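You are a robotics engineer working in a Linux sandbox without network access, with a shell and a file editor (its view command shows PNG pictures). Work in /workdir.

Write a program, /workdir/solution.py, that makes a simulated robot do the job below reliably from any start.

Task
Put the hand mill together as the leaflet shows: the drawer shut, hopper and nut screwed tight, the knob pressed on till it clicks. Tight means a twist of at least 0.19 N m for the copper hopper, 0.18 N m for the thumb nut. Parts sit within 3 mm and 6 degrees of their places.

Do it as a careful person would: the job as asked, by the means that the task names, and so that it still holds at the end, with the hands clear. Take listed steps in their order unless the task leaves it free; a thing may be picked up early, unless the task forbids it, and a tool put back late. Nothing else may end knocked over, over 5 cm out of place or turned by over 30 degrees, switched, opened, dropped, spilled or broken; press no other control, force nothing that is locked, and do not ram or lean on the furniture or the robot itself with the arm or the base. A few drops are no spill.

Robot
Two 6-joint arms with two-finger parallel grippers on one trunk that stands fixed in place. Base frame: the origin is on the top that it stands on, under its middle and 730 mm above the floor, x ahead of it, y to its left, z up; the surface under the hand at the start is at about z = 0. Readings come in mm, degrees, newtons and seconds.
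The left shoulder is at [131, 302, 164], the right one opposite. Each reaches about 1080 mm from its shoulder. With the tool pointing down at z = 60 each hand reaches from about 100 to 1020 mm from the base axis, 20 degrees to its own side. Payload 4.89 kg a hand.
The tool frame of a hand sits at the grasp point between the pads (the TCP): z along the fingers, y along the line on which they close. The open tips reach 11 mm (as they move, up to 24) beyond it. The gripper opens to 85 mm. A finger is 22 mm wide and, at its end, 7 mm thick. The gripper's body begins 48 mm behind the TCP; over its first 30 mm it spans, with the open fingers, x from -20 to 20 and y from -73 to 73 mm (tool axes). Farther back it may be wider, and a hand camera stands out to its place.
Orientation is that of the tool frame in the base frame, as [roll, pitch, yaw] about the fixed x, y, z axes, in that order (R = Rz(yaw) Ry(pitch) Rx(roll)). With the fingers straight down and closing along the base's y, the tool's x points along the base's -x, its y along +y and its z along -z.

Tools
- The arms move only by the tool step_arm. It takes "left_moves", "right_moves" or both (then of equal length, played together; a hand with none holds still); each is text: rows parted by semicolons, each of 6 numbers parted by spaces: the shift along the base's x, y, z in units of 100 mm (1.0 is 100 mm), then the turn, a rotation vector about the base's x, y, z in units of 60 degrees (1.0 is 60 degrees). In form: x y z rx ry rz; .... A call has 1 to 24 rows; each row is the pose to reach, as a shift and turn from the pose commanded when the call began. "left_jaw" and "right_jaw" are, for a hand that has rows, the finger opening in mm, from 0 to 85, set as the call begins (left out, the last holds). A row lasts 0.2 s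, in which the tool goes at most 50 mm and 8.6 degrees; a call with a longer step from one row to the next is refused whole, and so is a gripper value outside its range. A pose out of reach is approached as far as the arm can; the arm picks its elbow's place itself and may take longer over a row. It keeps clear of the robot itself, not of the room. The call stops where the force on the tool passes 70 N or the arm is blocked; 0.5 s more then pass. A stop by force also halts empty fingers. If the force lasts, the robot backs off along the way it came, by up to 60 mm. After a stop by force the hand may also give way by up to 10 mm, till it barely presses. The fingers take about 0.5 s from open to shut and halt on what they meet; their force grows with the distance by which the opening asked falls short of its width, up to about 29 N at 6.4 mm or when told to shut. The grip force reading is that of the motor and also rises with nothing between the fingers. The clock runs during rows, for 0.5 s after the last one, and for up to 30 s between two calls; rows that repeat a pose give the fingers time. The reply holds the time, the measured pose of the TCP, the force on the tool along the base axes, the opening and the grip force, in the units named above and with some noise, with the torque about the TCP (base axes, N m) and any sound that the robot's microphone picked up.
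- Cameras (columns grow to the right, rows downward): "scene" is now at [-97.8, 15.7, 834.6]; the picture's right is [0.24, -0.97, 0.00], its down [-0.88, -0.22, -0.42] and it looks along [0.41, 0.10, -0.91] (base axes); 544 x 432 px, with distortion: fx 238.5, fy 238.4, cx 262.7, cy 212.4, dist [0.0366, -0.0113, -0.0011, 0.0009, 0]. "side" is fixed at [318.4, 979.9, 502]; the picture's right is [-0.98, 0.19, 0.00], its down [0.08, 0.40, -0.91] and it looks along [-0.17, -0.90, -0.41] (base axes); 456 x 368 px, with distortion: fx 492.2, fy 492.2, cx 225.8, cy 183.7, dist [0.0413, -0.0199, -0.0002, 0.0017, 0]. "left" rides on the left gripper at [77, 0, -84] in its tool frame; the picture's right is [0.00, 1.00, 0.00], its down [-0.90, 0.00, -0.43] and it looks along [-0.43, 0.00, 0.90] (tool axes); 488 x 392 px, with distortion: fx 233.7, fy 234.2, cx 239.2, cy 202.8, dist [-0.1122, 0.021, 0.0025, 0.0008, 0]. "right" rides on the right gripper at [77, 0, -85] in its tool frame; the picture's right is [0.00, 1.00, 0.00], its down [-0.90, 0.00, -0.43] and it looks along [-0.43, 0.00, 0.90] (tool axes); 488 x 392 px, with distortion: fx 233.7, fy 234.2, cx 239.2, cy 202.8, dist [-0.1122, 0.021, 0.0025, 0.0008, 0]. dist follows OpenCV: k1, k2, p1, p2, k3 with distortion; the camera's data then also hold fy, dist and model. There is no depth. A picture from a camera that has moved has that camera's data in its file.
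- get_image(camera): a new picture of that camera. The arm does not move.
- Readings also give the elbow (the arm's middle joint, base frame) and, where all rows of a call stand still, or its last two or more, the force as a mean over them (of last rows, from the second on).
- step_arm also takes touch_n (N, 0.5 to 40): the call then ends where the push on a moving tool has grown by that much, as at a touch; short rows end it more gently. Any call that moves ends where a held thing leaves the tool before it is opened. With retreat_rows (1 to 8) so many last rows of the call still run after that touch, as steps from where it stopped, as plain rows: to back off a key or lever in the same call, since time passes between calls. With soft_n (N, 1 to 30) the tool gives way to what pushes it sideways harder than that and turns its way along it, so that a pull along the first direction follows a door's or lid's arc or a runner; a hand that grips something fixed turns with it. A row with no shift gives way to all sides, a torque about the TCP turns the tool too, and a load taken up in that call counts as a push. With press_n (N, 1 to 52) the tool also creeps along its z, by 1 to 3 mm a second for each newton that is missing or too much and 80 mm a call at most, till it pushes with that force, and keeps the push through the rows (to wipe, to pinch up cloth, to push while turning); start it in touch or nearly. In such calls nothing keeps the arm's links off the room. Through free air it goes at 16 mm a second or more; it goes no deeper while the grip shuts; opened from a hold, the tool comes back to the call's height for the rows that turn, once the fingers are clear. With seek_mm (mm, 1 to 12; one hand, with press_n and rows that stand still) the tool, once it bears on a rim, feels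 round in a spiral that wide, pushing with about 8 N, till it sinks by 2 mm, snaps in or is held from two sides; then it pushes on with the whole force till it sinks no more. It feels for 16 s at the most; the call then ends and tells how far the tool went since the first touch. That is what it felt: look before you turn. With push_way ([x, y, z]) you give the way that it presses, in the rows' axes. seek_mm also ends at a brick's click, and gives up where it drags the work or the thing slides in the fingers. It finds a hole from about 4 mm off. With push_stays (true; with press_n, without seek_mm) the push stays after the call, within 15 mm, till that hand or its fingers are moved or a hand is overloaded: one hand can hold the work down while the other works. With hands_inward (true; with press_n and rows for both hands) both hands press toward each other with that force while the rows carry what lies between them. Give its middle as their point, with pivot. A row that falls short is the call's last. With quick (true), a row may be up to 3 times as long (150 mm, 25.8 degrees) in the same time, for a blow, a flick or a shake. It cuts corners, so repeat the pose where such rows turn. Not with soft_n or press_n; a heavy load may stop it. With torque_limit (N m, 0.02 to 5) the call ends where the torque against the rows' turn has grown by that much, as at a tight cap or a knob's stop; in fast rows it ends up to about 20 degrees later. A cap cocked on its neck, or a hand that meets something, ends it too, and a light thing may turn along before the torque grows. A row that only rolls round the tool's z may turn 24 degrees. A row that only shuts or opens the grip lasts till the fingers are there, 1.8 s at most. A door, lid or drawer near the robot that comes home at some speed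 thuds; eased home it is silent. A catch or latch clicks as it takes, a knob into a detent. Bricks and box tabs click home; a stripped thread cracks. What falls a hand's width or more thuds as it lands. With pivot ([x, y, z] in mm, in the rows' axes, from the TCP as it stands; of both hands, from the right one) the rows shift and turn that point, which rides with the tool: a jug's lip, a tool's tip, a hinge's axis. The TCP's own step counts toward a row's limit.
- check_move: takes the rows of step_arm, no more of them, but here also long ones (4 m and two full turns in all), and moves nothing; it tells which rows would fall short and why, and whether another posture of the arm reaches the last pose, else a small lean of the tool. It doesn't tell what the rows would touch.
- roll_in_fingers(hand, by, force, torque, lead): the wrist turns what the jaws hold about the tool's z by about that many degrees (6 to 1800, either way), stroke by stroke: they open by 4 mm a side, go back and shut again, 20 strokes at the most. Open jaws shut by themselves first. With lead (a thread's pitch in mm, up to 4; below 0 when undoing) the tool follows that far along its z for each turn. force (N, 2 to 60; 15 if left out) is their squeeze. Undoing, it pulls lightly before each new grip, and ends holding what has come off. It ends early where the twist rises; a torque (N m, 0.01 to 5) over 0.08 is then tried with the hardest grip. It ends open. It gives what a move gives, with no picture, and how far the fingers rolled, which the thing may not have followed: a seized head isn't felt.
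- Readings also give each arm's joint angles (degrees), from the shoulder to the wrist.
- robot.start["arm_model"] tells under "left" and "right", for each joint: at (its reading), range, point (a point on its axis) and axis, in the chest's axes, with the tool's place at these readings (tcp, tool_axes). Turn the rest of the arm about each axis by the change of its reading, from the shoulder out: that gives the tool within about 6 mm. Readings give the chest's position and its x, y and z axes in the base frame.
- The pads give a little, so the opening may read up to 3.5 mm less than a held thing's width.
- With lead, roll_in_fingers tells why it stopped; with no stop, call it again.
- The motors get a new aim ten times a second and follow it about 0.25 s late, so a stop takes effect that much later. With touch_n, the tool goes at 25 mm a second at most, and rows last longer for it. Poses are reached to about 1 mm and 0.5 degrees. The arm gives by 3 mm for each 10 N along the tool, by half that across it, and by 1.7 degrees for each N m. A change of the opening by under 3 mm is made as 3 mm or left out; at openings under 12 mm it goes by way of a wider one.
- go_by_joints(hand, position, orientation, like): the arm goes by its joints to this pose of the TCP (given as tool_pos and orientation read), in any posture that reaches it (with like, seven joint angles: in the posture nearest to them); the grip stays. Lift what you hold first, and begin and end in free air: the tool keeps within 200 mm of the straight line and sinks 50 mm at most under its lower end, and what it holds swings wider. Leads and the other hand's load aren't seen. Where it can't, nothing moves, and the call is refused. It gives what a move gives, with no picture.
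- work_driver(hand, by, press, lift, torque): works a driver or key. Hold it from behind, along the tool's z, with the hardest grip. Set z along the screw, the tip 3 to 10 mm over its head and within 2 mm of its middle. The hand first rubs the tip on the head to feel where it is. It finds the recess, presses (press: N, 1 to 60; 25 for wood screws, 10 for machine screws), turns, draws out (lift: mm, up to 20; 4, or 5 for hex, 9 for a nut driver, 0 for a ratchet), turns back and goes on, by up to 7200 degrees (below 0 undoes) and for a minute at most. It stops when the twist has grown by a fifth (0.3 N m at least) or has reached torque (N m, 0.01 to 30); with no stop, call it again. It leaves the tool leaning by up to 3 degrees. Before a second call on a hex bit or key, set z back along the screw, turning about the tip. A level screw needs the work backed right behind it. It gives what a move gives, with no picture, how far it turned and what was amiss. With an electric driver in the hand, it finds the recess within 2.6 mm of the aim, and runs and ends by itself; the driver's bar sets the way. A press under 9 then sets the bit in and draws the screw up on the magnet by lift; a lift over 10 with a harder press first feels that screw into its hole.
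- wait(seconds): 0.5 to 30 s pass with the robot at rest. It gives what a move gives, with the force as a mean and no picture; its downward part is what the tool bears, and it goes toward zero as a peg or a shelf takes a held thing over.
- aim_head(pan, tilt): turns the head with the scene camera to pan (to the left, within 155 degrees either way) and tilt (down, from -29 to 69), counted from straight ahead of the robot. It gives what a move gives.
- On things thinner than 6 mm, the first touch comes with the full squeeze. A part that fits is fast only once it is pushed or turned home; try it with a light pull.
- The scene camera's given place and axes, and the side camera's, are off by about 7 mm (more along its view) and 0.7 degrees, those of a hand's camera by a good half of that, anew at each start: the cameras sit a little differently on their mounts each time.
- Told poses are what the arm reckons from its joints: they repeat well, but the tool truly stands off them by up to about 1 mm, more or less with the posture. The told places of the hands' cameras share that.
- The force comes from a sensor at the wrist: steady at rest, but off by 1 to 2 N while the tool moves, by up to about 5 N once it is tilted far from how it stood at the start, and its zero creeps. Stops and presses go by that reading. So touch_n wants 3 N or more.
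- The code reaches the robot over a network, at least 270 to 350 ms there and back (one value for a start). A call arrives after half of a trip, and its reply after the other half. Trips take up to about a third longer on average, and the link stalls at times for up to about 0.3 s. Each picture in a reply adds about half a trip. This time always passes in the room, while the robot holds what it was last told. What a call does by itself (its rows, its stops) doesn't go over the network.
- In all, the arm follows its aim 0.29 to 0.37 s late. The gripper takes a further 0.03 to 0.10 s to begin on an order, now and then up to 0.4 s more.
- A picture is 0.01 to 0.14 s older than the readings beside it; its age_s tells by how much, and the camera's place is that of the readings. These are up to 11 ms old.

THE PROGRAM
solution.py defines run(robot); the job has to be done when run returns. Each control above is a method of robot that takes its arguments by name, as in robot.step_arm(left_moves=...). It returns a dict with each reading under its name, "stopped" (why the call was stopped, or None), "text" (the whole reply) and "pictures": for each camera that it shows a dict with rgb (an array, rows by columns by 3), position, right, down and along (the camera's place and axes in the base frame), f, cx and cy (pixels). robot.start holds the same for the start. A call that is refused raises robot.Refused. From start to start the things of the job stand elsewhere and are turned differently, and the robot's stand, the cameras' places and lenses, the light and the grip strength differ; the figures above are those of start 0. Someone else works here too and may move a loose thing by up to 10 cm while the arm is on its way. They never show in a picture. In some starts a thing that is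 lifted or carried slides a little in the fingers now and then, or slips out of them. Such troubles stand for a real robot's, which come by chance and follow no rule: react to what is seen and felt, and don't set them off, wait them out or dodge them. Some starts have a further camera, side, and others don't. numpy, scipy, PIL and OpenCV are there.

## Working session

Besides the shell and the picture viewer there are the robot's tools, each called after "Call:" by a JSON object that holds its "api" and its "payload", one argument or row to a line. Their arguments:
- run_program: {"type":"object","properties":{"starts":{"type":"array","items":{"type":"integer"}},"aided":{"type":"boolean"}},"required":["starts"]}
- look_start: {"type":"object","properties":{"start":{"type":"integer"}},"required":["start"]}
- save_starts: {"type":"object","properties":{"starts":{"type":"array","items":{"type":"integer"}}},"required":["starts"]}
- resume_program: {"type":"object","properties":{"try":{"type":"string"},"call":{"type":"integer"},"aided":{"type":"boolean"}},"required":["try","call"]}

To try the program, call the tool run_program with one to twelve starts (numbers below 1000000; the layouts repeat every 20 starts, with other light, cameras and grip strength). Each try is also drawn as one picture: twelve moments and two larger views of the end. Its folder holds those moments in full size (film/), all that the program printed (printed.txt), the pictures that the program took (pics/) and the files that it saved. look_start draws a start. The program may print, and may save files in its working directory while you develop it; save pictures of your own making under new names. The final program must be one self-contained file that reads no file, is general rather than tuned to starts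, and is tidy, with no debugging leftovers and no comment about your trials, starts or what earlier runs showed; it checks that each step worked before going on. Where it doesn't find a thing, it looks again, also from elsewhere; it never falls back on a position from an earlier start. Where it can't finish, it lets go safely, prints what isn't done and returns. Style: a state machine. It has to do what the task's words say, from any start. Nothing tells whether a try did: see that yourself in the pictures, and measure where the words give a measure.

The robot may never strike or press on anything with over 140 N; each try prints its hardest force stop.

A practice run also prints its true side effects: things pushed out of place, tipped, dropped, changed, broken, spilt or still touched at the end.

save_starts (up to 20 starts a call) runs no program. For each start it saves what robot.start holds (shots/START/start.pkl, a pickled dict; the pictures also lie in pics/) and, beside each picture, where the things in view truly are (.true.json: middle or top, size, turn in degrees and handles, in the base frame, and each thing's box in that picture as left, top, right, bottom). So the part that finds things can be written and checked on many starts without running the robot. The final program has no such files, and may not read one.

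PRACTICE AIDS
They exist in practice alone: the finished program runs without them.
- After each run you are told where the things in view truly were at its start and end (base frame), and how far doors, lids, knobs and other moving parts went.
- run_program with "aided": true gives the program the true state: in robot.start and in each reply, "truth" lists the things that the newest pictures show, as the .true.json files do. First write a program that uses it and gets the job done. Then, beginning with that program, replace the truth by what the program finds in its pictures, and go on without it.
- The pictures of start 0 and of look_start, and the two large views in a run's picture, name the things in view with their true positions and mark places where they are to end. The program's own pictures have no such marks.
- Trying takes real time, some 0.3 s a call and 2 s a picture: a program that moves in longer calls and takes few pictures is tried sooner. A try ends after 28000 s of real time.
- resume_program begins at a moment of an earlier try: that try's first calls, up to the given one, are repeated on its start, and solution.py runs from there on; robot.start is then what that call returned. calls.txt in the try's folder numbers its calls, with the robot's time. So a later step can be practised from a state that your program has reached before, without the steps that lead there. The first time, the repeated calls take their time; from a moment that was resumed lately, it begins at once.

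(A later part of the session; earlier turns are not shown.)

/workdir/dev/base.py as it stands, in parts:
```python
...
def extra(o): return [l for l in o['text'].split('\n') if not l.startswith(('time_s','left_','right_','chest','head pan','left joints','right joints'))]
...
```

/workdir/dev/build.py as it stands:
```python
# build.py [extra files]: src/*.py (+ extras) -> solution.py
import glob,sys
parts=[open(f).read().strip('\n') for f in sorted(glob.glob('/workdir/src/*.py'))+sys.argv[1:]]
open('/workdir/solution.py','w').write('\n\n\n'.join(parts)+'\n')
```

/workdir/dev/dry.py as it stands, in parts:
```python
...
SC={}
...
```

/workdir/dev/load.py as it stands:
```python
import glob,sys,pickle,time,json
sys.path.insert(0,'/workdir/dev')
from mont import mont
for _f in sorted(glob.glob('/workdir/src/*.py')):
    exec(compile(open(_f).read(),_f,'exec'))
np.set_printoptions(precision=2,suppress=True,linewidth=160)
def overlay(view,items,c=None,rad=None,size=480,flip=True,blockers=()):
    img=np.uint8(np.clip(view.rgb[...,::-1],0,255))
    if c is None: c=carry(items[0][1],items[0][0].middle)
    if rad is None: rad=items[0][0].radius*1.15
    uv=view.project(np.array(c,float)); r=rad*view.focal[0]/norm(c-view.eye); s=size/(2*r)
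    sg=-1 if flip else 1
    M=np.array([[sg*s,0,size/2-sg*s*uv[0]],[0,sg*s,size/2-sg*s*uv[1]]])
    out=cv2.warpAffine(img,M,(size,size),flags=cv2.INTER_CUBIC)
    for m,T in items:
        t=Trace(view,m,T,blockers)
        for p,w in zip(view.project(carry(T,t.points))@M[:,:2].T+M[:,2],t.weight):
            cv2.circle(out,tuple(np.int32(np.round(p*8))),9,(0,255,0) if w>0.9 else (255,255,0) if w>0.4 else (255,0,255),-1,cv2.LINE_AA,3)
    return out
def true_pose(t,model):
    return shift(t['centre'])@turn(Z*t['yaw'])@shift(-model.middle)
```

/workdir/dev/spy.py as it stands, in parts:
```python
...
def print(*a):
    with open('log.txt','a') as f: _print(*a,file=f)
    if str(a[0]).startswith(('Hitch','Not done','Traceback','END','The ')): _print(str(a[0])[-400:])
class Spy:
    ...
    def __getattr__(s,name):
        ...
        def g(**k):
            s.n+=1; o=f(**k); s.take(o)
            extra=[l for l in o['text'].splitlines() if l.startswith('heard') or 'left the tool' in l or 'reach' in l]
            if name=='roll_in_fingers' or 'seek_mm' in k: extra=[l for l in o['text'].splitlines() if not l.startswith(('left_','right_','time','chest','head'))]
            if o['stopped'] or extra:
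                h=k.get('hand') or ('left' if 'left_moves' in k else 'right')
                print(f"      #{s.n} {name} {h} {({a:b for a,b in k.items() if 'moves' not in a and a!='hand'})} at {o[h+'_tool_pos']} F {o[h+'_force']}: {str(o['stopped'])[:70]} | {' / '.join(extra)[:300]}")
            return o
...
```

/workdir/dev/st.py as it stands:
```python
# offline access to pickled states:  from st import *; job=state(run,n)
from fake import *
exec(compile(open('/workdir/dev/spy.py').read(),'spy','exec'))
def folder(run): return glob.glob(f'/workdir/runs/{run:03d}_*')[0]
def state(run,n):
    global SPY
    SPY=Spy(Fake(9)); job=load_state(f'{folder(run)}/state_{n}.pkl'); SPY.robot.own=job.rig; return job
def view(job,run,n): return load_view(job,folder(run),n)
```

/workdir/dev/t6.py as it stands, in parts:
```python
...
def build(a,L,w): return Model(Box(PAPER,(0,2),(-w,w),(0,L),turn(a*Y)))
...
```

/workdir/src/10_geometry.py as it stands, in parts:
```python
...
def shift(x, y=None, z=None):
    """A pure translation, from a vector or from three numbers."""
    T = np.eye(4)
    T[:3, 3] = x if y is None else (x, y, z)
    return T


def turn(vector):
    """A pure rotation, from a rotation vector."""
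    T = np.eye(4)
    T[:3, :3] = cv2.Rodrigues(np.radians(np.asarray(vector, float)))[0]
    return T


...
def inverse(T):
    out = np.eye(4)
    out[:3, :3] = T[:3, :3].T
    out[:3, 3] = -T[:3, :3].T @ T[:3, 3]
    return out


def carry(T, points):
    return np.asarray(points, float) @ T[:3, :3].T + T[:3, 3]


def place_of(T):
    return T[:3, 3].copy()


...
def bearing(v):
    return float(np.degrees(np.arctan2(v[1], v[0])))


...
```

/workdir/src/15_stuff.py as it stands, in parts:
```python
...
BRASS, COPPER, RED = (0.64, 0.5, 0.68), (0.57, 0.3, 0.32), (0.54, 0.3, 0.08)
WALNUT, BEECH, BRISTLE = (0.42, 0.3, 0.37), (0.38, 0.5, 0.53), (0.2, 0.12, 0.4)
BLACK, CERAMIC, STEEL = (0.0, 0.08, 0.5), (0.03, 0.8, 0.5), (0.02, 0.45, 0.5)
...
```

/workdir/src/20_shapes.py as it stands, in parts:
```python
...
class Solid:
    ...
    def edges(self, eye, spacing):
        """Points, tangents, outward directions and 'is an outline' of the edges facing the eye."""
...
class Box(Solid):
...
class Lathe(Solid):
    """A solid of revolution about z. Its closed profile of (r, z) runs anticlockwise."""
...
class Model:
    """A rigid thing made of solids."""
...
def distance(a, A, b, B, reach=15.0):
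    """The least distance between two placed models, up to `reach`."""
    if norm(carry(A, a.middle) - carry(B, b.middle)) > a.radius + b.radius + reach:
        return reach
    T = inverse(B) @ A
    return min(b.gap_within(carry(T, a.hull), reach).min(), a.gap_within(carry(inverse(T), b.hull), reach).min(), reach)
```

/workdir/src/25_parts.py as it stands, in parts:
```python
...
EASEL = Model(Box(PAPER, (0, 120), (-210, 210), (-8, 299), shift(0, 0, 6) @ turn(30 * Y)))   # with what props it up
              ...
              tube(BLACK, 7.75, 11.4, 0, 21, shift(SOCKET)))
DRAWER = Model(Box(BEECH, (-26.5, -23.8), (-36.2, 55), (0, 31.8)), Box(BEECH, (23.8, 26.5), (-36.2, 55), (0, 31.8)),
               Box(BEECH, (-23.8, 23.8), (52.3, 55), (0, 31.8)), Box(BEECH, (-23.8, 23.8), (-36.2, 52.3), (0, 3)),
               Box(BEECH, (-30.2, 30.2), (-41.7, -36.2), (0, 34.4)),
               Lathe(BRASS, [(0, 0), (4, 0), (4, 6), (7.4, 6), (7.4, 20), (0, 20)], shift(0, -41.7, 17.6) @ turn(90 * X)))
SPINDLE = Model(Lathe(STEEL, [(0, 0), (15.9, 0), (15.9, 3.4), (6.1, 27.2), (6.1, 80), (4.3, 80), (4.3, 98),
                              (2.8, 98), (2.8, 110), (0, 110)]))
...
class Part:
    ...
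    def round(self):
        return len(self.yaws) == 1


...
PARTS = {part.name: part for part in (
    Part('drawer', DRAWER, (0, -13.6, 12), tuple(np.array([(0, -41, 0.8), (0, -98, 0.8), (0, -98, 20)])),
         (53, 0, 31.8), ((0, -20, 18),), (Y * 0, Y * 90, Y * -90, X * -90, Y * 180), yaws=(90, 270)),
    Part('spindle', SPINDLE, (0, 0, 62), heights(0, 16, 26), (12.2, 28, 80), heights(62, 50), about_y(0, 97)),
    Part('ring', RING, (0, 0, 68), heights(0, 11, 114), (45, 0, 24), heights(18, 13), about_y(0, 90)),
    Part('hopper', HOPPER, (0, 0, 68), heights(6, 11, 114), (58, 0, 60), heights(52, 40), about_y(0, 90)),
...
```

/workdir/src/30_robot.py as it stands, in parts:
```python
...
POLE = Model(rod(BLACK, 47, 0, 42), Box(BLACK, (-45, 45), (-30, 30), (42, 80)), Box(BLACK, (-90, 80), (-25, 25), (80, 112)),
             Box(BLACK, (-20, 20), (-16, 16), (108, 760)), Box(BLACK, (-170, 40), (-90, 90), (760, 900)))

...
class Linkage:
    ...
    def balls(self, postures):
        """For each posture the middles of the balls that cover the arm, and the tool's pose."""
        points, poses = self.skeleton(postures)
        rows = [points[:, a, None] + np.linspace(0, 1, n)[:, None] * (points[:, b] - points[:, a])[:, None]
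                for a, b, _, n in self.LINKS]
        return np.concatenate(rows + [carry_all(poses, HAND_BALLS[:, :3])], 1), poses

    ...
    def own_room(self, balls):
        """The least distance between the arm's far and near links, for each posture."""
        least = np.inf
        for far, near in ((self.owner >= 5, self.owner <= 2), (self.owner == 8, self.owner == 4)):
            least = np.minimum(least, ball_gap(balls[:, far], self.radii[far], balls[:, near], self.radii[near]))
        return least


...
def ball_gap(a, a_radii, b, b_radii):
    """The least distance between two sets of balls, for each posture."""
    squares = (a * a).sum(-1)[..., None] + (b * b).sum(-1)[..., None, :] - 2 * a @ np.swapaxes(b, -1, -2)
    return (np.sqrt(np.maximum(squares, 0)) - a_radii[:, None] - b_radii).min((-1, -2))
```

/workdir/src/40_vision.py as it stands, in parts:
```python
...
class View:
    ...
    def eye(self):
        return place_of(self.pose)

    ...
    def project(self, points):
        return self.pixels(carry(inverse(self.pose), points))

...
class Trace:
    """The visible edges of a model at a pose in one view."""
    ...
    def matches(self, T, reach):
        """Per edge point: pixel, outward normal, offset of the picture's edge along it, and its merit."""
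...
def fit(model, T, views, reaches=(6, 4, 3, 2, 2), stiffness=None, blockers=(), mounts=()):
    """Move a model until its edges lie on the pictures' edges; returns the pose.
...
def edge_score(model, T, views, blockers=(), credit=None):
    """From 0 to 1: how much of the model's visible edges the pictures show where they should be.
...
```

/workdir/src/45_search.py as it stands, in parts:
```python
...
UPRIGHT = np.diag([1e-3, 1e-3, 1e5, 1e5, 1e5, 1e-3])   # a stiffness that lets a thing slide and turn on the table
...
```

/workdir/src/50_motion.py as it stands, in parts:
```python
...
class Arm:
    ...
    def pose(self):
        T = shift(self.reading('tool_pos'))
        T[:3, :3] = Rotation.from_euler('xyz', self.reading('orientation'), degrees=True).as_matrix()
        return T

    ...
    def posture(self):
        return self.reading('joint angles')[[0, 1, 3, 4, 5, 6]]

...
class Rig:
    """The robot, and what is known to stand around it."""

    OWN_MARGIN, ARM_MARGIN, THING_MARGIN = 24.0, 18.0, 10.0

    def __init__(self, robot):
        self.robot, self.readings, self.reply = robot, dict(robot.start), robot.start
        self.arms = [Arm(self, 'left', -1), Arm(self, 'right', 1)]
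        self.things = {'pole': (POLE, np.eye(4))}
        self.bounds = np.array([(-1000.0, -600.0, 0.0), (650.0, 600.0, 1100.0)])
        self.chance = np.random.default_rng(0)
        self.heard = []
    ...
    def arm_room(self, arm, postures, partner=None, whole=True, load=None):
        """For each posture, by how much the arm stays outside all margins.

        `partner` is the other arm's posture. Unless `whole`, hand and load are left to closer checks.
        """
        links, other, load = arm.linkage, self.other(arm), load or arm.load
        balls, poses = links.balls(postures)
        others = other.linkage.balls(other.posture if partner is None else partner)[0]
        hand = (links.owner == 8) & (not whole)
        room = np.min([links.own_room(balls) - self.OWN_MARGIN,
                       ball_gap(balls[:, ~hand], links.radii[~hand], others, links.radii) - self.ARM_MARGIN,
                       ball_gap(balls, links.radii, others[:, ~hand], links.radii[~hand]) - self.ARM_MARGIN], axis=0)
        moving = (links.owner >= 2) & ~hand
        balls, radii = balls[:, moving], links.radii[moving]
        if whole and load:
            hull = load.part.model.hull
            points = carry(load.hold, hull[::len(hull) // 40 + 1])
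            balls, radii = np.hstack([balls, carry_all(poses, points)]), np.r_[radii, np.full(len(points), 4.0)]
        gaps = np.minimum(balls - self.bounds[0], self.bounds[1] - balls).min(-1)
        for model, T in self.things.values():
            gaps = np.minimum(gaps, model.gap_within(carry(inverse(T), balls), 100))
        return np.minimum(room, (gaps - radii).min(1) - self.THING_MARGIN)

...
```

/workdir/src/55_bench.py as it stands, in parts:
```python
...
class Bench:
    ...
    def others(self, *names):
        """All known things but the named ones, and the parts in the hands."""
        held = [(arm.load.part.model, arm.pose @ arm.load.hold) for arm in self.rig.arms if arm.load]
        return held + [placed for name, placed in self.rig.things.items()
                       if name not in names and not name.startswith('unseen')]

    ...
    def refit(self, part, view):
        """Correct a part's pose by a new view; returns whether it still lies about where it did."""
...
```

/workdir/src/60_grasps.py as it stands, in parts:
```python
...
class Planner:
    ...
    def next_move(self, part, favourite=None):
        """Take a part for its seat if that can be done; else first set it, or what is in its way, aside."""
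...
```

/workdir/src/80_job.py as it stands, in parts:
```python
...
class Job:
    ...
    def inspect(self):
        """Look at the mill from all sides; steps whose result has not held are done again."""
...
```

```bash
cd /workdir; python3 - <<'EOF'
import re
def sub(f,a,b):
    s=open(f).read(); assert s.count(a)==1,(f,a,s.count(a)); open(f,'w').write(s.replace(a,b))
sub('src/30_robot.py',"Box(BLACK, (-20, 20), (-16, 16), (108, 760)), Box(BLACK, (-170, 40), (-90, 90), (760, 900)))","Box(BLACK, (-20, 20), (-16, 16), (108, 760)), Box(BLACK, (-190, -30), (-34, 34), (150, 760)),\n             Box(BLACK, (-170, 40), (-90, 90), (760, 900)))")
sub('src/30_robot.py','''        """The least distance between the arm's far and near links, for each posture."""
        least = np.inf
        for far, near in ((self.owner >= 5, self.owner <= 2), (self.owner == 8, self.owner == 4)):
            least = np.minimum(least, ball_gap(balls[:, far], self.radii[far], balls[:, near], self.radii[near]))
        return least''','''        """By how much the arm's far links stay outside the margins of its near ones, for each posture."""
        hand, wrist, near = self.owner == 8, (self.owner >= 5) & (self.owner < 8), self.owner <= 2
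        return np.min([ball_gap(balls[:, a], self.radii[a], balls[:, b], self.radii[b]) - margin
                       for a, b, margin in ((hand, near, 26), (wrist, near, 50), (hand, self.owner == 4, 20))], axis=0)''')
sub('src/50_motion.py',"links.own_room(balls) - self.OWN_MARGIN","links.own_room(balls)")
sub('src/50_motion.py',"OWN_MARGIN, ARM_MARGIN, THING_MARGIN = 24.0, 18.0, 10.0","ARM_MARGIN, THING_MARGIN = 22.0, 10.0")
EOF
cat > dev/ed.py <<'EOF'
def sub(f,a,b):
    f='/workdir/'+f; s=open(f).read(); assert s.count(a)==1,(f,a,s.count(a)); open(f,'w').write(s.replace(a,b))
EOF
cd dev; export OMP_NUM_THREADS=1 OPENBLAS_NUM_THREADS=1; python3 - <<'EOF'
from dry import *
for s in ('start14','start20','start27'):
    d=SC[s]; print(s,'board',place_of(d['board']),bearing(d['board'][:3,0]),'stand',place_of(d['stand']),bearing(d['stand'][:3,0]),'leaf',[(place_of(T),round(bearing(T[:3,0]))) for T in d['leaflets']])
    for n,p in PARTS.items(): print('   ',n,carry(d[n],p.model.middle),'z',d[n][:3,2],'x',d[n][:3,0], 'gap easel %.0f'%min(distance(p.model,d[n],EASEL,T,100) for T in d['leaflets']))
EOF
cd ..; python3 dev/build.py dev/spy.py
```

```text
start14 board [250.09 -49.5   -0.01] -0.008598916611756454 stand [266.67 -48.98  11.96] -90.05241334481315 leaf [(array([429.05, 171.12,   1.  ]), 0), (array([ 426.63, -292.71,    1.  ]), -2)]
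    drawer [200.39 122.77  29.25] z [-0. -0.  1.] x [-0.6  0.8  0. ] gap easel 100
    spindle [ 43.69 -65.99   9.53] z [-0.99  0.01 -0.12] x [ 0.11 -0.28 -0.95] gap easel 100
    ring [325.   187.34  24.06] z [-0.  0.  1.] x [ 0.87 -0.5   0.  ] gap easel 78
    hopper [317.44 103.63  42.04] z [ 0. -0.  1.] x [0.97 0.23 0.  ] gap easel 80
    lid [ 263.27 -263.21   20.84] z [ 0. -0.  1.] x [ 1.    0.02 -0.  ] gap easel 100
    collar [ 269.21 -364.44   13.09] z [ 0.   -0.71  0.7 ] x [ 0.3  -0.67 -0.68] gap easel 100
    crank [ 397.72 -196.35   10.5 ] z [-0.  0.  1.] x [ 0.05 -1.    0.  ] gap easel 17
    nut [ 111.68 -179.27   13.26] z [-0.77  0.01  0.64] x [-0.64  0.06 -0.77] gap easel 100
    knob [ 379.81 -309.36   27.66] z [-0. -0.  1.] x [ 1.   -0.03  0.  ] gap easel 34
    brush [ 191.28 -317.27   49.42] z [-0.  0.  1.] x [ 0.93 -0.37  0.  ] gap easel 100
start20 board [296.14 101.66  -0.01] -0.6158699820029782 stand [310.51 101.07  11.54] -90.53213135744134 leaf [(array([479.08, 319.12,   1.  ]), 0), (array([ 478.73, -120.51,    1.  ]), 0)]
    drawer [249.76 250.17  29.22] z [0. 0. 1.] x [-0.01 -1.    0.  ] gap easel 100
    spindle [197.21 368.42  67.03] z [-0.  0.  1.] x [ 0.99 -0.12  0.  ] gap easel 100
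    ring [258.59 421.01  20.64] z [0.   0.46 0.89] x [ 0.04  0.89 -0.46] gap easel 100
    hopper [400.69 291.91  42.01] z [-0.  0.  1.] x [0.95 0.3  0.  ] gap easel 47
    lid [308.13 -52.47  20.87] z [-0. -0.  1.] x [1.   0.01 0.  ] gap easel 100
    collar [ 425.03 -211.38   12.03] z [ 0.46 -0.41  0.78] x [ 0.88  0.08 -0.48] gap easel 35
    crank [446.61 158.59  10.5 ] z [-0.  0.  1.] x [-0.01 -1.    0.  ] gap easel 17
    nut [ 277.2  -162.67   20.21] z [-0. -0.  1.] x [1.   0.06 0.  ] gap easel 100
    knob [ 138.95 -171.22   12.91] z [-0.98  0.11  0.16] x [-0.16 -0.07 -0.98] gap easel 100
    brush [ 233.05 -166.45   49.46] z [-0. -0.  1.] x [ 1.   -0.03  0.  ] gap easel 100
start27 board [249.74  53.43  -0.01] -1.118205505160334 stand [265.21  51.94  12.09] -91.18791875457657 leaf [(array([430.75, 269.12,   1.  ]), 1), (array([ 417.25, -194.57,    1.  ]), 3)]
    drawer [219.82 220.55  29.24] z [-0.  0.  1.] x [ 0.06  1.   -0.  ] gap easel 100
    spindle [171.45 350.54  67.06] z [ 0. -0.  1.] x [ 0.99  0.15 -0.  ] gap easel 100
    ring [271.49 310.37  24.04] z [-0. -0.  1.] x [ 0.99 -0.12  0.  ] gap easel 100
    hopper [338.23 234.43  42.02] z [-0. -0.  1.] x [ 0.88 -0.47  0.  ] gap easel 61
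    lid [ 315.86 -103.66   20.86] z [ 0. -0.  1.] x [ 1.    0.09 -0.  ] gap easel 66
    collar [ 111.9  -128.55   12.49] z [-0.68  0.02  0.73] x [-0.64  0.47 -0.61] gap easel 100
    crank [ 241.97 -119.67   22.47] z [0. 0. 1.] x [-0.02 -1.    0.  ] gap easel 100
    nut [ 116.1  -243.21   20.21] z [0. 0. 1.] x [ 1.   -0.09 -0.  ] gap easel 100
    knob [132.08  62.16  27.76] z [-0. -0.  1.] x [ 1.   -0.03  0.  ] gap easel 100
    brush [ 184.77 -214.54   49.45] z [-0. -0.  1.] x [1.   0.05 0.  ] gap easel 100
```

Call:
{"api": "run_program", "payload": {
  "starts": [9],
  "aided": true
}}

```text
start 9: the program ran to its end; ended at 381 s after 153 calls; force stops 0; side effects: none; picture: runs/037_start9/film.png
truly, at the start (base frame, mm): hand mill stand middle [300.0, 50.0, 50.0], turned -90.0 degrees; spice drawer middle [252.0, 200.0, 30.0], turned -90.0 degrees; cone spindle middle [238.0, 336.0, 67.0], turned -23.0 degrees; grinding ring middle [385.0, 334.0, 24.0], turned 123.0 degrees; hopper lid middle [359.0, -137.0, 21.0], turned -24.0 degrees; setting collar middle [187.0, -239.0, 17.0], turned -16.0 degrees; mill crank middle [295.0, -123.0, 23.0], turned -90.0 degrees; mill brush middle [240.0, -218.0, 51.0], turned -90.0 degrees; copper hopper middle [380.0, 200.0, 42.0], turned -90.0 degrees; thumb nut middle [272.0, -259.0, 21.0], turned 142.0 degrees; crank knob middle [173.0, -61.0, 28.0], turned -4.0 degrees; lunch jar leaflet middle [577.0, 270.0, 133.0], turned -90.0 degrees; hand mill leaflet middle [557.0, -235.0, 133.0], turned -92.0 degrees; blue board middle [300.0, 50.0, 6.0], turned -90.0 degrees
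truly, at the end (base frame, mm): hand mill stand middle [300.0, 50.0, 50.0], turned -90.0 degrees; spice drawer middle [253.0, 192.0, 30.0], turned -91.0 degrees; cone spindle middle [238.0, 336.0, 67.0], turned -23.0 degrees; grinding ring middle [385.0, 334.0, 24.0], turned 123.0 degrees; hopper lid middle [359.0, -137.0, 21.0], turned -24.0 degrees; setting collar middle [187.0, -239.0, 17.0], turned -16.0 degrees; mill crank middle [295.0, -123.0, 23.0], turned -90.0 degrees; mill brush middle [240.0, -218.0, 51.0], turned -90.0 degrees; copper hopper middle [380.0, 200.0, 42.0], turned -90.0 degrees; thumb nut middle [272.0, -259.0, 21.0], turned 142.0 degrees; crank knob middle [173.0, -61.0, 28.0], turned -4.0 degrees; lunch jar leaflet middle [577.0, 270.0, 133.0], turned -90.0 degrees; hand mill leaflet middle [557.0, -235.0, 133.0], turned -92.0 degrees
Hitch: the fingers did not close on the drawer
Hitch: the fingers did not close on the drawer
Hitch: the fingers did not close on the drawer
Hitch: the fingers did not close on the drawer
Hitch: the fingers did not close on the drawer
Hitch: the fingers did not close on the drawer
Hitch: the fingers did not close on the drawer
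Not done: put the drawer in
Not done: shut the drawer
Not done: put the spindle in
Not done: put the ring in
Not done: put the hopper in
Not done: screw the hopper tight
Not done: put the lid in
Not done: put the collar in
Not done: put the crank in
Not done: put the nut in
Not done: screw the nut tight on the held crank
Not done: turn the crank to its place
Not done: put the knob in
Not done: press the knob on till it clicks
Not done: put the brush in
Not done: look the mill over
END #153 t 381 cpu 45
```

```bash
cd /workdir; head -50 runs/037_start9/log.txt
```

```text
[SURVEY None] #0 t 0 cpu 0
    #4 board [295.7, 59.4, 0.0] err [-0.7, 5.4, -0.2] tilt 0/0 yaw 0.2 [0.56, 0.56, 0.56, 0.65, 0.65, 0.65]
    #27 calib left [-0.7, -2.4, -5.9] [-0.5, -0.1, 0.1] err [-0.7, 0.1, -0.2] tilt 0/0 yaw 0.0 sc 0.65 0.65 0.78
    #47 calib right [-5.7, 3.6, -4.1] [0.1, -0.1, -0.1] err [-0.8, 1.9, -0.2] tilt 0/0 yaw -0.0 sc 0.79
    leaflets ['leaflet -1', 'leaflet 1'] [0.87, 0.87, 0.87, 0.8, 0.8, 0.8]
    search {'drawer': 0.64, 'crank': 0.64, 'hopper': 0.61, 'brush': 0.66, 'lid': 0.79, 'ring': 0.68, 'knob': 0.59, 'collar': 0.67, 'nut': 0.65, 'spindle': 0.6}
    #47 note drawer [251.3, 198.7, 29.2] err [-0.7, -1.3, -0.8] tilt 0/0 yaw 0.0 sc 0.11 0.60 0.60
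    #47 note crank [294.0, -121.0, 22.5] err [-1.0, 2.0, -0.5] tilt 0/0 yaw 0.0 sc 
    #47 note hopper [379.1, 201.3, 42.0] err [-0.9, 1.3, 0.0] tilt 0/0 sc 
    #47 note brush [239.1, -216.2, 49.5] err [-0.9, 1.8, -1.5] tilt 0/0 sc 
    #47 note lid [357.8, -136.0, 20.9] err [-1.2, 1.0, -0.1] tilt 0/0 sc 
    #47 note ring [384.0, 334.5, 24.0] err [-1.0, 0.5, 0.0] tilt 0/0 sc 
    #47 note knob [172.1, -59.9, 27.7] err [-0.9, 1.1, -0.3] tilt 0/0 sc 
    #47 note collar [186.0, -237.2, 16.7] err [-1.0, 1.8, -0.3] tilt 0/0 sc 
    #47 note nut [270.9, -257.4, 20.2] err [-1.1, 1.6, -0.8] tilt 0/0 sc 
    #47 note spindle [237.2, 336.5, 67.0] err [-0.8, 0.5, 0.0] tilt 0/0 sc 
Done: find everything
[TAKE drawer] #47 t 108 cpu 22
    plan ('drawer', 'left', 'lean', 0, 'open', 75, '')
    #50 refit drawer True err [-0.3, -1.2, -0.8] tilt 0/0 yaw -0.1 sc 0.62
Hitch: the fingers did not close on the drawer
[RECOVER drawer] #56 t 145 cpu 23
[FIND drawer] #57 t 147 cpu 23
    search {'drawer': 0.68}
    #63 note drawer [251.8, 199.3, 29.2] err [-0.2, 1.3, -0.8] tilt 0/0 yaw 0.5 sc 0.68 0.49 0.50
[TAKE drawer] #63 t 162 cpu 26
    plan ('drawer', 'left', 'lean', 0, 'open', 75, '')
    #65 refit drawer True err [0.3, -0.7, -0.8] tilt 0/0 yaw -0.2 sc 0.64
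Hitch: the fingers did not close on the drawer
[RECOVER drawer] #71 t 180 cpu 26
[FIND drawer] #72 t 182 cpu 27
    search {'drawer': 0.69}
    #78 note drawer [251.8, 195.8, 29.2] err [-1.2, -1.2, -0.8] tilt 0/0 yaw -0.1 sc 0.69 0.53 0.51
[TAKE drawer] #78 t 196 cpu 29
    plan ('drawer', 'left', 'lean', 0, 'open', 75, '')
    #80 refit drawer True err [-0.6, -1.3, -0.8] tilt 0/0 yaw -0.1 sc 0.66
Hitch: the fingers did not close on the drawer
[RECOVER drawer] #86 t 216 cpu 30
[FIND drawer] #87 t 218 cpu 30
    search {'drawer': 0.7}
    #93 note drawer [251.9, 194.5, 29.2] err [-1.1, -0.5, -0.8] tilt 0/0 yaw -0.6 sc 0.70 0.51 0.51
[TAKE drawer] #93 t 232 cpu 32
    plan ('drawer', 'left', 'lean', 0, 'open', 75, '')
    #95 refit drawer True err [-0.7, -0.8, -0.8] tilt 0/0 yaw -0.4 sc 0.64
Hitch: the fingers did not close on the drawer
[RECOVER drawer] #99 t 248 cpu 33
[FIND drawer] #100 t 250 cpu 33
    search {'drawer': 0.68}
    #106 note drawer [252.0, 195.8, 29.2] err [-1.0, 1.8, -0.8] tilt 0/0 yaw 0.1 sc 0.68 0.52 0.50
[TAKE drawer] #106 t 265 cpu 35
```

```bash
cd /workdir; grep -h -i "grip" runs/0{17,18,19,20,21,22,23,24,25,26,27,28,29,30,31}_*/printed.txt | cut -c1-200 | head -40; sed -n 48,58p runs/037_start9/calls.txt
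```

```text
left_grip_force: 0.1
right_grip_force: 0.1
grip t=276 [190.6, -237.8, 38.9] [179.9, -10.2, 180.0] F [0.9, -0.7, 0.3] T [0.08, 0.09, 0.0] gap 30.8 39.6 []
grip t=320 [293.8, -83.5, 38.0] [179.7, -0.1, -89.7] F [0.1, -0.3, 0.2] T [0.02, 0.03, 0.0] gap 22.1 40.2 []
grip t=367 [271.0, -257.5, 37.2] [180.0, 0.0, 150.0] F [-0.1, -0.2, 0.0] T [0.01, 0.02, 0.02] gap 25.5 39.4 []
grip t=369 [270.8, -257.7, 37.5] [-180.0, -0.1, 150.2] F [0.1, -0.1, -0.3] T [0.03, 0.01, 0.01] gap 25.5 40.2 []
gripped t=589 [315.8, 50.5, 196.5] [-179.8, -0.2, 146.5] F [-0.2, -0.9, 0.8] T [0.04, 0.07, 0.0] gap 25.5 39.9 []
grip t=654 [172.3, -59.4, 49.6] [-179.9, -0.2, -179.9] F [0.4, -0.2, 0.0] T [0.01, 0.08, 0.01] gap 27.6 40.1 []
48 130.4 s step_arm
49 133.5 s step_arm
50 133.8 s get_image
51 137.9 s step_arm
52 139.0 s step_arm
53 140.1 s step_arm
54 141.3 s step_arm
55 143.3 s step_arm
56 144.8 s step_arm
57 146.8 s step_arm
58 151.7 s step_arm
```

```bash
cd /workdir; python3 - <<'EOF'
import sys; sys.path.insert(0,'dev')
from ed import sub
sub('dev/spy.py',"            if o['stopped'] or extra:","            for h in ('left','right'):\n                if k.get(h+'_jaw')==0: extra.append('gap %s grip %s'%(o[h+'_finger_gap'],o[h+'_grip_force']))\n            if o['stopped'] or extra:")
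EOF
cat > go <<'EOF'
#!/bin/bash
# go [RUN N [stop-expr]] : build with the spy, optionally resuming a saved state
cd /workdir; : > /tmp/res.py
if [ -n "$1" ] && [ "$1" != - ]; then echo "RESUME='$(ls -d /workdir/runs/$(printf %03d $1)_*)/state_$2.pkl'" > /tmp/res.py; cat /tmp/res.py; fi
if [ -n "$3" ]; then echo "STOP=lambda job: $3" >> /tmp/res.py; fi
python3 dev/build.py dev/spy.py /tmp/res.py
EOF
chmod +x go; ./go 37 47 "job.tries>2"
```

```text
RESUME='/workdir/runs/037_start9/state_47.pkl'
```

Call:
{"api": "resume_program", "payload": {
  "try": "037_start9",
  "call": 47,
  "aided": true
}}

```text
start 9: the program ran to its end; ended at 145 s after 16 calls; force stops 0; side effects: none; picture: runs/038_start9/film.png
truly, at the start (base frame, mm): hand mill stand middle [300.0, 50.0, 50.0], turned -90.0 degrees; spice drawer middle [252.0, 200.0, 30.0], turned -90.0 degrees; cone spindle middle [238.0, 336.0, 67.0], turned -23.0 degrees; grinding ring middle [385.0, 334.0, 24.0], turned 123.0 degrees; hopper lid middle [359.0, -137.0, 21.0], turned -24.0 degrees; setting collar middle [187.0, -239.0, 17.0], turned -16.0 degrees; mill crank middle [295.0, -123.0, 23.0], turned -90.0 degrees; mill brush middle [240.0, -218.0, 51.0], turned -90.0 degrees; copper hopper middle [380.0, 200.0, 42.0], turned -90.0 degrees; thumb nut middle [272.0, -259.0, 21.0], turned 142.0 degrees; crank knob middle [173.0, -61.0, 28.0], turned -4.0 degrees; lunch jar leaflet middle [577.0, 270.0, 133.0], turned -90.0 degrees; hand mill leaflet middle [557.0, -235.0, 133.0], turned -92.0 degrees; blue board middle [300.0, 50.0, 6.0], turned -90.0 degrees
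truly, at the end (base frame, mm): hand mill stand middle [300.0, 50.0, 50.0], turned -90.0 degrees; spice drawer middle [252.0, 199.0, 30.0], turned -90.0 degrees; cone spindle middle [238.0, 336.0, 67.0], turned -23.0 degrees; grinding ring middle [385.0, 334.0, 24.0], turned 123.0 degrees; hopper lid middle [359.0, -137.0, 21.0], turned -24.0 degrees; setting collar middle [187.0, -239.0, 17.0], turned -16.0 degrees; mill crank middle [295.0, -123.0, 23.0], turned -90.0 degrees; mill brush middle [240.0, -218.0, 51.0], turned -90.0 degrees; copper hopper middle [380.0, 200.0, 42.0], turned -90.0 degrees; thumb nut middle [272.0, -259.0, 21.0], turned 142.0 degrees; crank knob middle [173.0, -61.0, 28.0], turned -4.0 degrees; blue board middle [300.0, 50.0, 6.0], turned -90.0 degrees; lunch jar leaflet middle [577.0, 270.0, 133.0], turned -90.0 degrees; hand mill leaflet middle [557.0, -235.0, 133.0], turned -92.0 degrees
Hitch: the fingers did not close on the drawer
END #63 t 144 cpu 4
```

```bash
cd /workdir; cat runs/038_start9/log.txt; ls runs/038_start9/film runs/038_start9/pics; cd dev; python3 - <<'EOF'
from st import *
job=state(37,47); tk=job.planner.next_move(PARTS['drawer']); print(inverse(job.bench.pose('drawer'))@tk.pose)
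EOF
```

```text
[TAKE drawer] #47 t 109 cpu 1
    plan ('drawer', 'left', 'lean', 0, 'open', 75, '')
    #50 refit drawer True err [-0.4, -1.3, -0.8] tilt 0/0 yaw -0.1 sc 0.63
      #55 step_arm left {'left_jaw': 0.0} at [235.2, 198.6, 38.2] F [0.2, 0.9, 0.4]: None | gap 55.9 grip 39.8
Hitch: the fingers did not close on the drawer
[RECOVER drawer] #56 t 127 cpu 2
[FIND drawer] #57 t 129 cpu 2
    search {'drawer': 0.68}
    #63 note drawer [251.0, 199.6, 29.2] err [-1.0, 0.6, -0.8] tilt 0/0 yaw 0.3 sc 0.68 0.51 0.51
[TAKE drawer] #63 t 144 cpu 4
END #63 t 144 cpu 4
runs/038_start9/film:
00_0s.png
01_10s.png
02_22s.png
03_37s.png
04_53s.png
05_69s.png
06_76s.png
07_86s.png
08_102s.png
09_113s.png
10_129s.png
11_145s.png

runs/038_start9/pics:
064_right.json
064_right.png
068_left.json
068_left.png
079_left.json
079_left.png
082_left.json
082_left.png
084_left.json
084_left.png
```

```bash
cd /workdir/dev; echo "print=_print" >> st.py; cat shapefit.py; python3 - <<'EOF'
from st import *
job=state(37,47); b=job.bench; p=PARTS['drawer']; T=b.pose('drawer')
vs=[view(job,37,n) for n in (50,65)]
v=view(job,37,50); b.refit(p,v); T=b.pose('drawer')
ims=[overlay(v,[(DRAWER,T)],size=600),overlay(v,[],c=carry(T,DRAWER.middle),rad=DRAWER.radius*1.15,size=600)]
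cv2.imwrite('/tmp/a.png',np.hstack(ims))
EOF
```

```text
from load import *
from scipy.spatial import cKDTree
from scipy.optimize import least_squares
def crude_hidden():
    m=np.zeros((392,488),np.uint8)
    for sg in (1,-1):
        P=np.array([[-250,290],[-135,285],[-95,225],[-60,225],[-60,290],[-90,330],[-70,338],[0,338],[0,400],[-250,400]])
        cv2.fillPoly(m,[np.int32(P*(sg,1)+(240,0))],1)
    return m>0
def shapefit(build,par,free,T,views,mounts=(),rounds=(4,3,2,2),stiff=None):
    par=dict(par)
    for reach in rounds:
        m=build(**par); T=fit(m,T,views,(reach,),mounts=mounts,stiffness=stiff)
        obs=[]
        for v in views:
            t=Trace(v,m,T)
            if len(t.points)<6: continue
            px,n,off,mer=t.matches(T,reach); obs.append((v,px+n*off[:,None],n,mer*np.sqrt(t.weight),carry(T,t.points)))
        def res(x):
            mm=build(**{**par,**dict(zip(free,x[3:]))}); TT=shift(x[:3]*[1,1,0])@T; out=[]
            for v,q,n,w,P0 in obs:
                P,Tg,_,_=map(np.concatenate,zip(*(s.edges(carry(inverse(TT),v.eye),0.5) for s in mm.solids)))
                P=carry(TT,P); Tg=Tg@TT[:3,:3].T; i=cKDTree(P).query(P0)[1]; Pn=P[i]+Tg[i]*((P0-P[i])*Tg[i]).sum(1)[:,None]
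                out.append(((v.project(Pn)-q)*n).sum(1)*w)
            return np.concatenate(out+[0.3*(x[3:]-x0[3:])])
        x0=np.r_[0,0,0,[par[k] for k in free]]
        def jac(x):
            r=res(x); return np.array([(res(x+0.05*e)-r)/0.05 for e in np.eye(len(x))]).T
        r=least_squares(res,x0,jac,loss='soft_l1',f_scale=0.4,max_nfev=3)
        par.update(zip(free,r.x[3:])); T=shift(r.x[:3]*[1,1,0])@T
    m=build(**par)
    print({k:round(float(par[k]),2) for k in free},'score %.2f'%edge_score(m,T,views),place_of(T),turn_vector(T))
    return par,T,m
```

View /tmp/a.png

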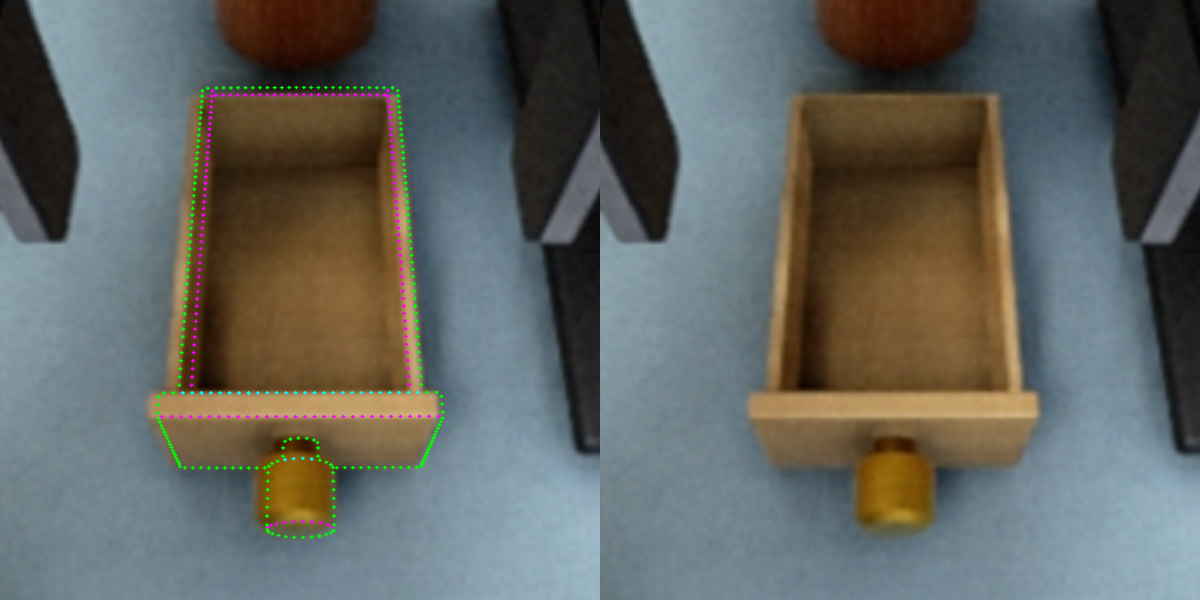

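```bash
cd /workdir/dev; cat > sf.py <<'EOF'
from st import *
from scipy.spatial import cKDTree
from scipy.optimize import least_squares
def shapefit(build,par,free,sets,rounds=(3,2,2),stiff=UPRIGHT):
    "sets: list of [T,views,blockers]"
    par=dict(par)
    for reach in rounds:
        m=build(**par); obs=[]
        for k,S in enumerate(sets):
            S[0]=T=fit(m,S[0],S[1],(reach,),stiffness=stiff,blockers=S[2])
            for v in S[1]:
                t=Trace(v,m,T,S[2])
                if len(t.points)<6: continue
                px,n,off,mer=t.matches(T,reach); obs.append((k,v,px+n*off[:,None],n,mer*np.sqrt(t.weight),carry(T,t.points)))
        N=2*len(sets)
        def res(x):
            mm=build(**{**par,**dict(zip(free,x[N:]))}); out=[]
            for k,v,q,n,w,P0 in obs:
                TT=shift(*x[2*k:2*k+2],0)@sets[k][0]
                P,Tg,_,_=map(np.concatenate,zip(*(s.edges(carry(inverse(TT),v.eye),0.5) for s in mm.solids)))
                P=carry(TT,P); Tg=Tg@TT[:3,:3].T; i=cKDTree(P).query(P0)[1]; Pn=P[i]+Tg[i]*((P0-P[i])*Tg[i]).sum(1)[:,None]
                out.append(((v.project(Pn)-q)*n).sum(1)*w)
            return np.concatenate(out+[0.3*(x[N:]-x0[N:])])
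        x0=np.r_[np.zeros(N),[par[k] for k in free]]
        def jac(x):
            r=res(x); return np.array([(res(x+0.05*e)-r)/0.05 for e in np.eye(len(x))]).T
        r=least_squares(res,x0,jac,loss='soft_l1',f_scale=0.4,max_nfev=3)
        par.update(zip(free,r.x[N:]))
        for k,S in enumerate(sets): S[0]=shift(*r.x[2*k:2*k+2],0)@S[0]
    m=build(**par)
    print({k:round(float(par[k]),2) for k in free},'score',[round(edge_score(m,S[0],S[1],S[2]),2) for S in sets])
    return par,m
EOF
python3 - <<'EOF'
from sf import *
def build(w=28,wi=25,yb=54,ybi=51.5,h=31.8,hb=31.8,f=31,y0=-42,y1=-36,hf=35,kr=8,kz=17.5,kl=20,k0=6):
    return Model(Box(BEECH,(-w,-wi),(y1,yb),(0,h)),Box(BEECH,(wi,w),(y1,yb),(0,h)),Box(BEECH,(-wi,wi),(ybi,yb),(0,hb)),Box(BEECH,(-wi,wi),(y1,ybi),(0,3)),Box(BEECH,(-f,f),(y0,y1),(0,hf)),Lathe(BRASS,[(0,0),(4,0),(4,k0),(kr,k0),(kr,kl),(0,kl)],shift(0,y0,kz)@turn(90*X)))
sets=[]
for n,m in ((63,65),(78,80),(93,95)):
    job=state(37,n); b=job.bench; p=PARTS['drawer']
    sets.append([b.pose('drawer'),b.proof[p]+[view(job,37,m)],b.others('drawer')])
import inspect
par={k:v.default for k,v in inspect.signature(build).parameters.items()}
par,m=shapefit(build,par,[k for k in par if k!='y1'],sets)
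T,vs,_=sets[0]
cv2.imwrite('/tmp/a.png',np.vstack([np.hstack([overlay(v,[(m,T)],size=450) for v in vs[:2]]),np.hstack([overlay(v,[(m,T)],size=450) for v in vs[2:4]])]))
EOF
```

```text
{'w': 27.85, 'wi': 24.98, 'yb': 53.83, 'ybi': 51.34, 'h': 32.11, 'hb': 31.06, 'f': 30.58, 'y0': -41.49, 'hf': 34.59, 'kr': 8.25, 'kz': 19.17, 'kl': 18.79, 'k0': 5.63} score [np.float64(0.81), np.float64(0.81), np.float64(0.8)]
```

View /tmp/a.png

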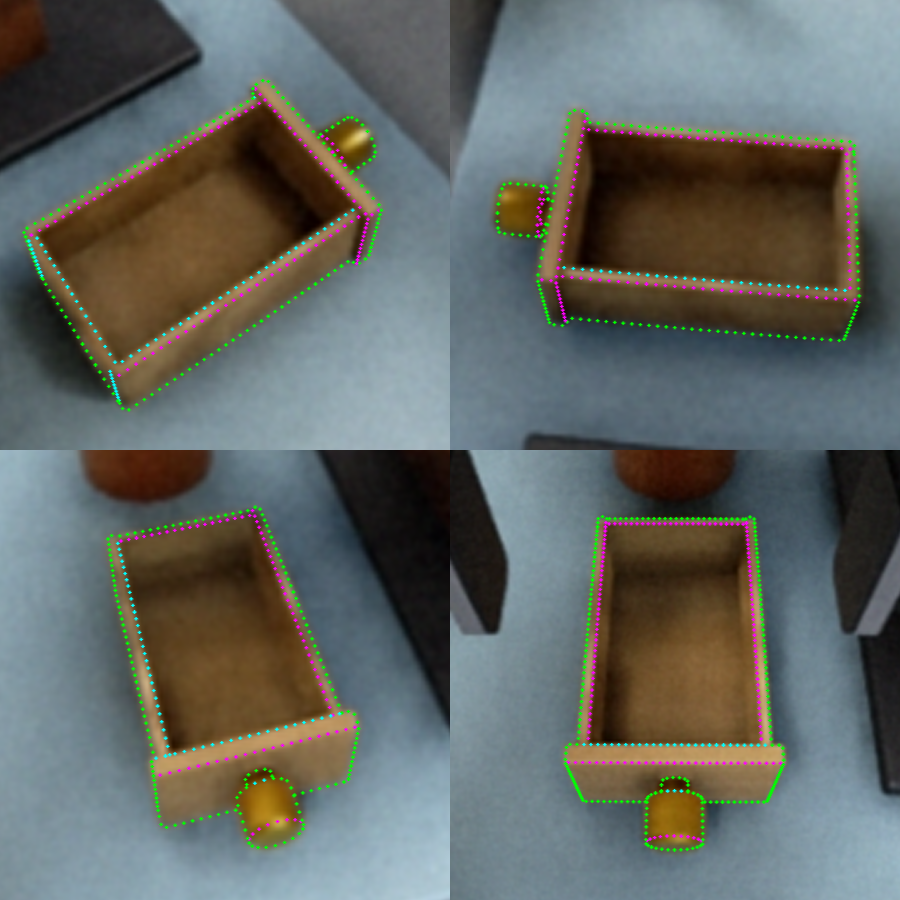

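```bash
cd /workdir; python3 - <<'EOF'
import sys,re; sys.path.insert(0,'dev')
from ed import sub
s=open('src/25_parts.py').read()
a=s.index('DRAWER = '); b=s.index('SPINDLE = ')
s=s[:a]+'''DRAWER = Model(Box(BEECH, (-27.9, -25), (-36, 53.9), (0, 32)), Box(BEECH, (25, 27.9), (-36, 53.9), (0, 32)),
               Box(BEECH, (-25, 25), (51.2, 53.9), (0, 32)), Box(BEECH, (-25, 25), (-36, 51.2), (0, 3)),
               Box(BEECH, (-30.6, 30.6), (-41.6, -36), (0, 34.7)),
               Lathe(BRASS, [(0, 0), (4, 0), (4, 5.7), (8.2, 5.7), (8.2, 19), (0, 19)], shift(0, -41.6, 19) @ turn(90 * X)))
'''+s[b:]
s=s.replace("(0, -13.6, 12)","(0, -13.9, 12)").replace("(53, 0, 31.8)","(56, 0, 32)")
open('src/25_parts.py','w').write(s)
EOF
./go 37 47
```

```text
RESUME='/workdir/runs/037_start9/state_47.pkl'
```

Call:
{"api": "resume_program", "payload": {
  "try": "037_start9",
  "call": 47,
  "aided": true
}}

```text
start 9: the program ran to its end; ended at 1038 s after 373 calls; force stops 0; side effects: none; picture: runs/039_start9/film.png
truly, at the start (base frame, mm): hand mill stand middle [300.0, 50.0, 50.0], turned -90.0 degrees; spice drawer middle [252.0, 200.0, 30.0], turned -90.0 degrees; cone spindle middle [238.0, 336.0, 67.0], turned -23.0 degrees; grinding ring middle [385.0, 334.0, 24.0], turned 123.0 degrees; hopper lid middle [359.0, -137.0, 21.0], turned -24.0 degrees; setting collar middle [187.0, -239.0, 17.0], turned -16.0 degrees; mill crank middle [295.0, -123.0, 23.0], turned -90.0 degrees; mill brush middle [240.0, -218.0, 51.0], turned -90.0 degrees; copper hopper middle [380.0, 200.0, 42.0], turned -90.0 degrees; thumb nut middle [272.0, -259.0, 21.0], turned 142.0 degrees; crank knob middle [173.0, -61.0, 28.0], turned -4.0 degrees; lunch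 jar leaflet middle [577.0, 270.0, 133.0], turned -90.0 degrees; hand mill leaflet middle [557.0, -235.0, 133.0], turned -92.0 degrees; blue board middle [300.0, 50.0, 6.0], turned -90.0 degrees
truly, at the end (base frame, mm): hand mill stand middle [300.0, 51.0, 50.0], turned -90.0 degrees; spice drawer middle [297.0, 51.0, 42.0], turned -90.0 degrees; cone spindle middle [314.0, 51.0, 129.0], turned -34.0 degrees; grinding ring middle [315.0, 51.0, 92.0], turned 77.0 degrees; hopper lid middle [314.0, 51.0, 143.0], turned -20.0 degrees; setting collar middle [314.0, 51.0, 158.0], turned -12.0 degrees; mill crank middle [333.0, 84.0, 174.0], turned 61.0 degrees; mill brush middle [240.0, -218.0, 51.0], turned -90.0 degrees; copper hopper middle [315.0, 51.0, 110.0], turned -103.0 degrees; thumb nut middle [314.0, 51.0, 181.0], turned 141.0 degrees; crank knob middle [173.0, -61.0, 28.0], turned -4.0 degrees; lunch jar leaflet middle [577.0, 270.0, 133.0], turned -90.0 degrees; hand mill leaflet middle [557.0, -235.0, 133.0], turned -92.0 degrees
Hitch: there is no way to set the lid down
The crank sits 4 mm off its seat and is set in anew.
Hitch: no hand can take the crank
Hitch: the crank is not to be seen in the mill
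Hitch: the crank is not to be seen in the mill
Hitch: the mill is not to be seen
Hitch: step_arm was refused: row 6 steps farther than a row can; nothing moved
Hitch: step_arm was refused: row 6 steps farther than a row can; nothing moved
Hitch: step_arm was refused: row 6 steps farther than a row can; nothing moved
Hitch: step_arm was refused: row 6 steps farther than a row can; nothing moved
Hitch: step_arm was refused: row 6 steps farther than a row can; nothing moved
Hitch: step_arm was refused: row 6 steps farther than a row can; nothing moved
Hitch: step_arm was refused: row 6 steps farther than a row can; nothing moved
Hitch: step_arm was refused: row 6 steps farther than a row can; nothing moved
Hitch: step_arm was refused: row 6 steps farther than a row can; nothing moved
Not done: screw the nut tight on the held crank
Not done: turn the crank to its place
Not done: put the knob in
Not done: press the knob on till it clicks
Not done: put the brush in
Not done: look the mill over
END #420 t 1038 cpu 78
```

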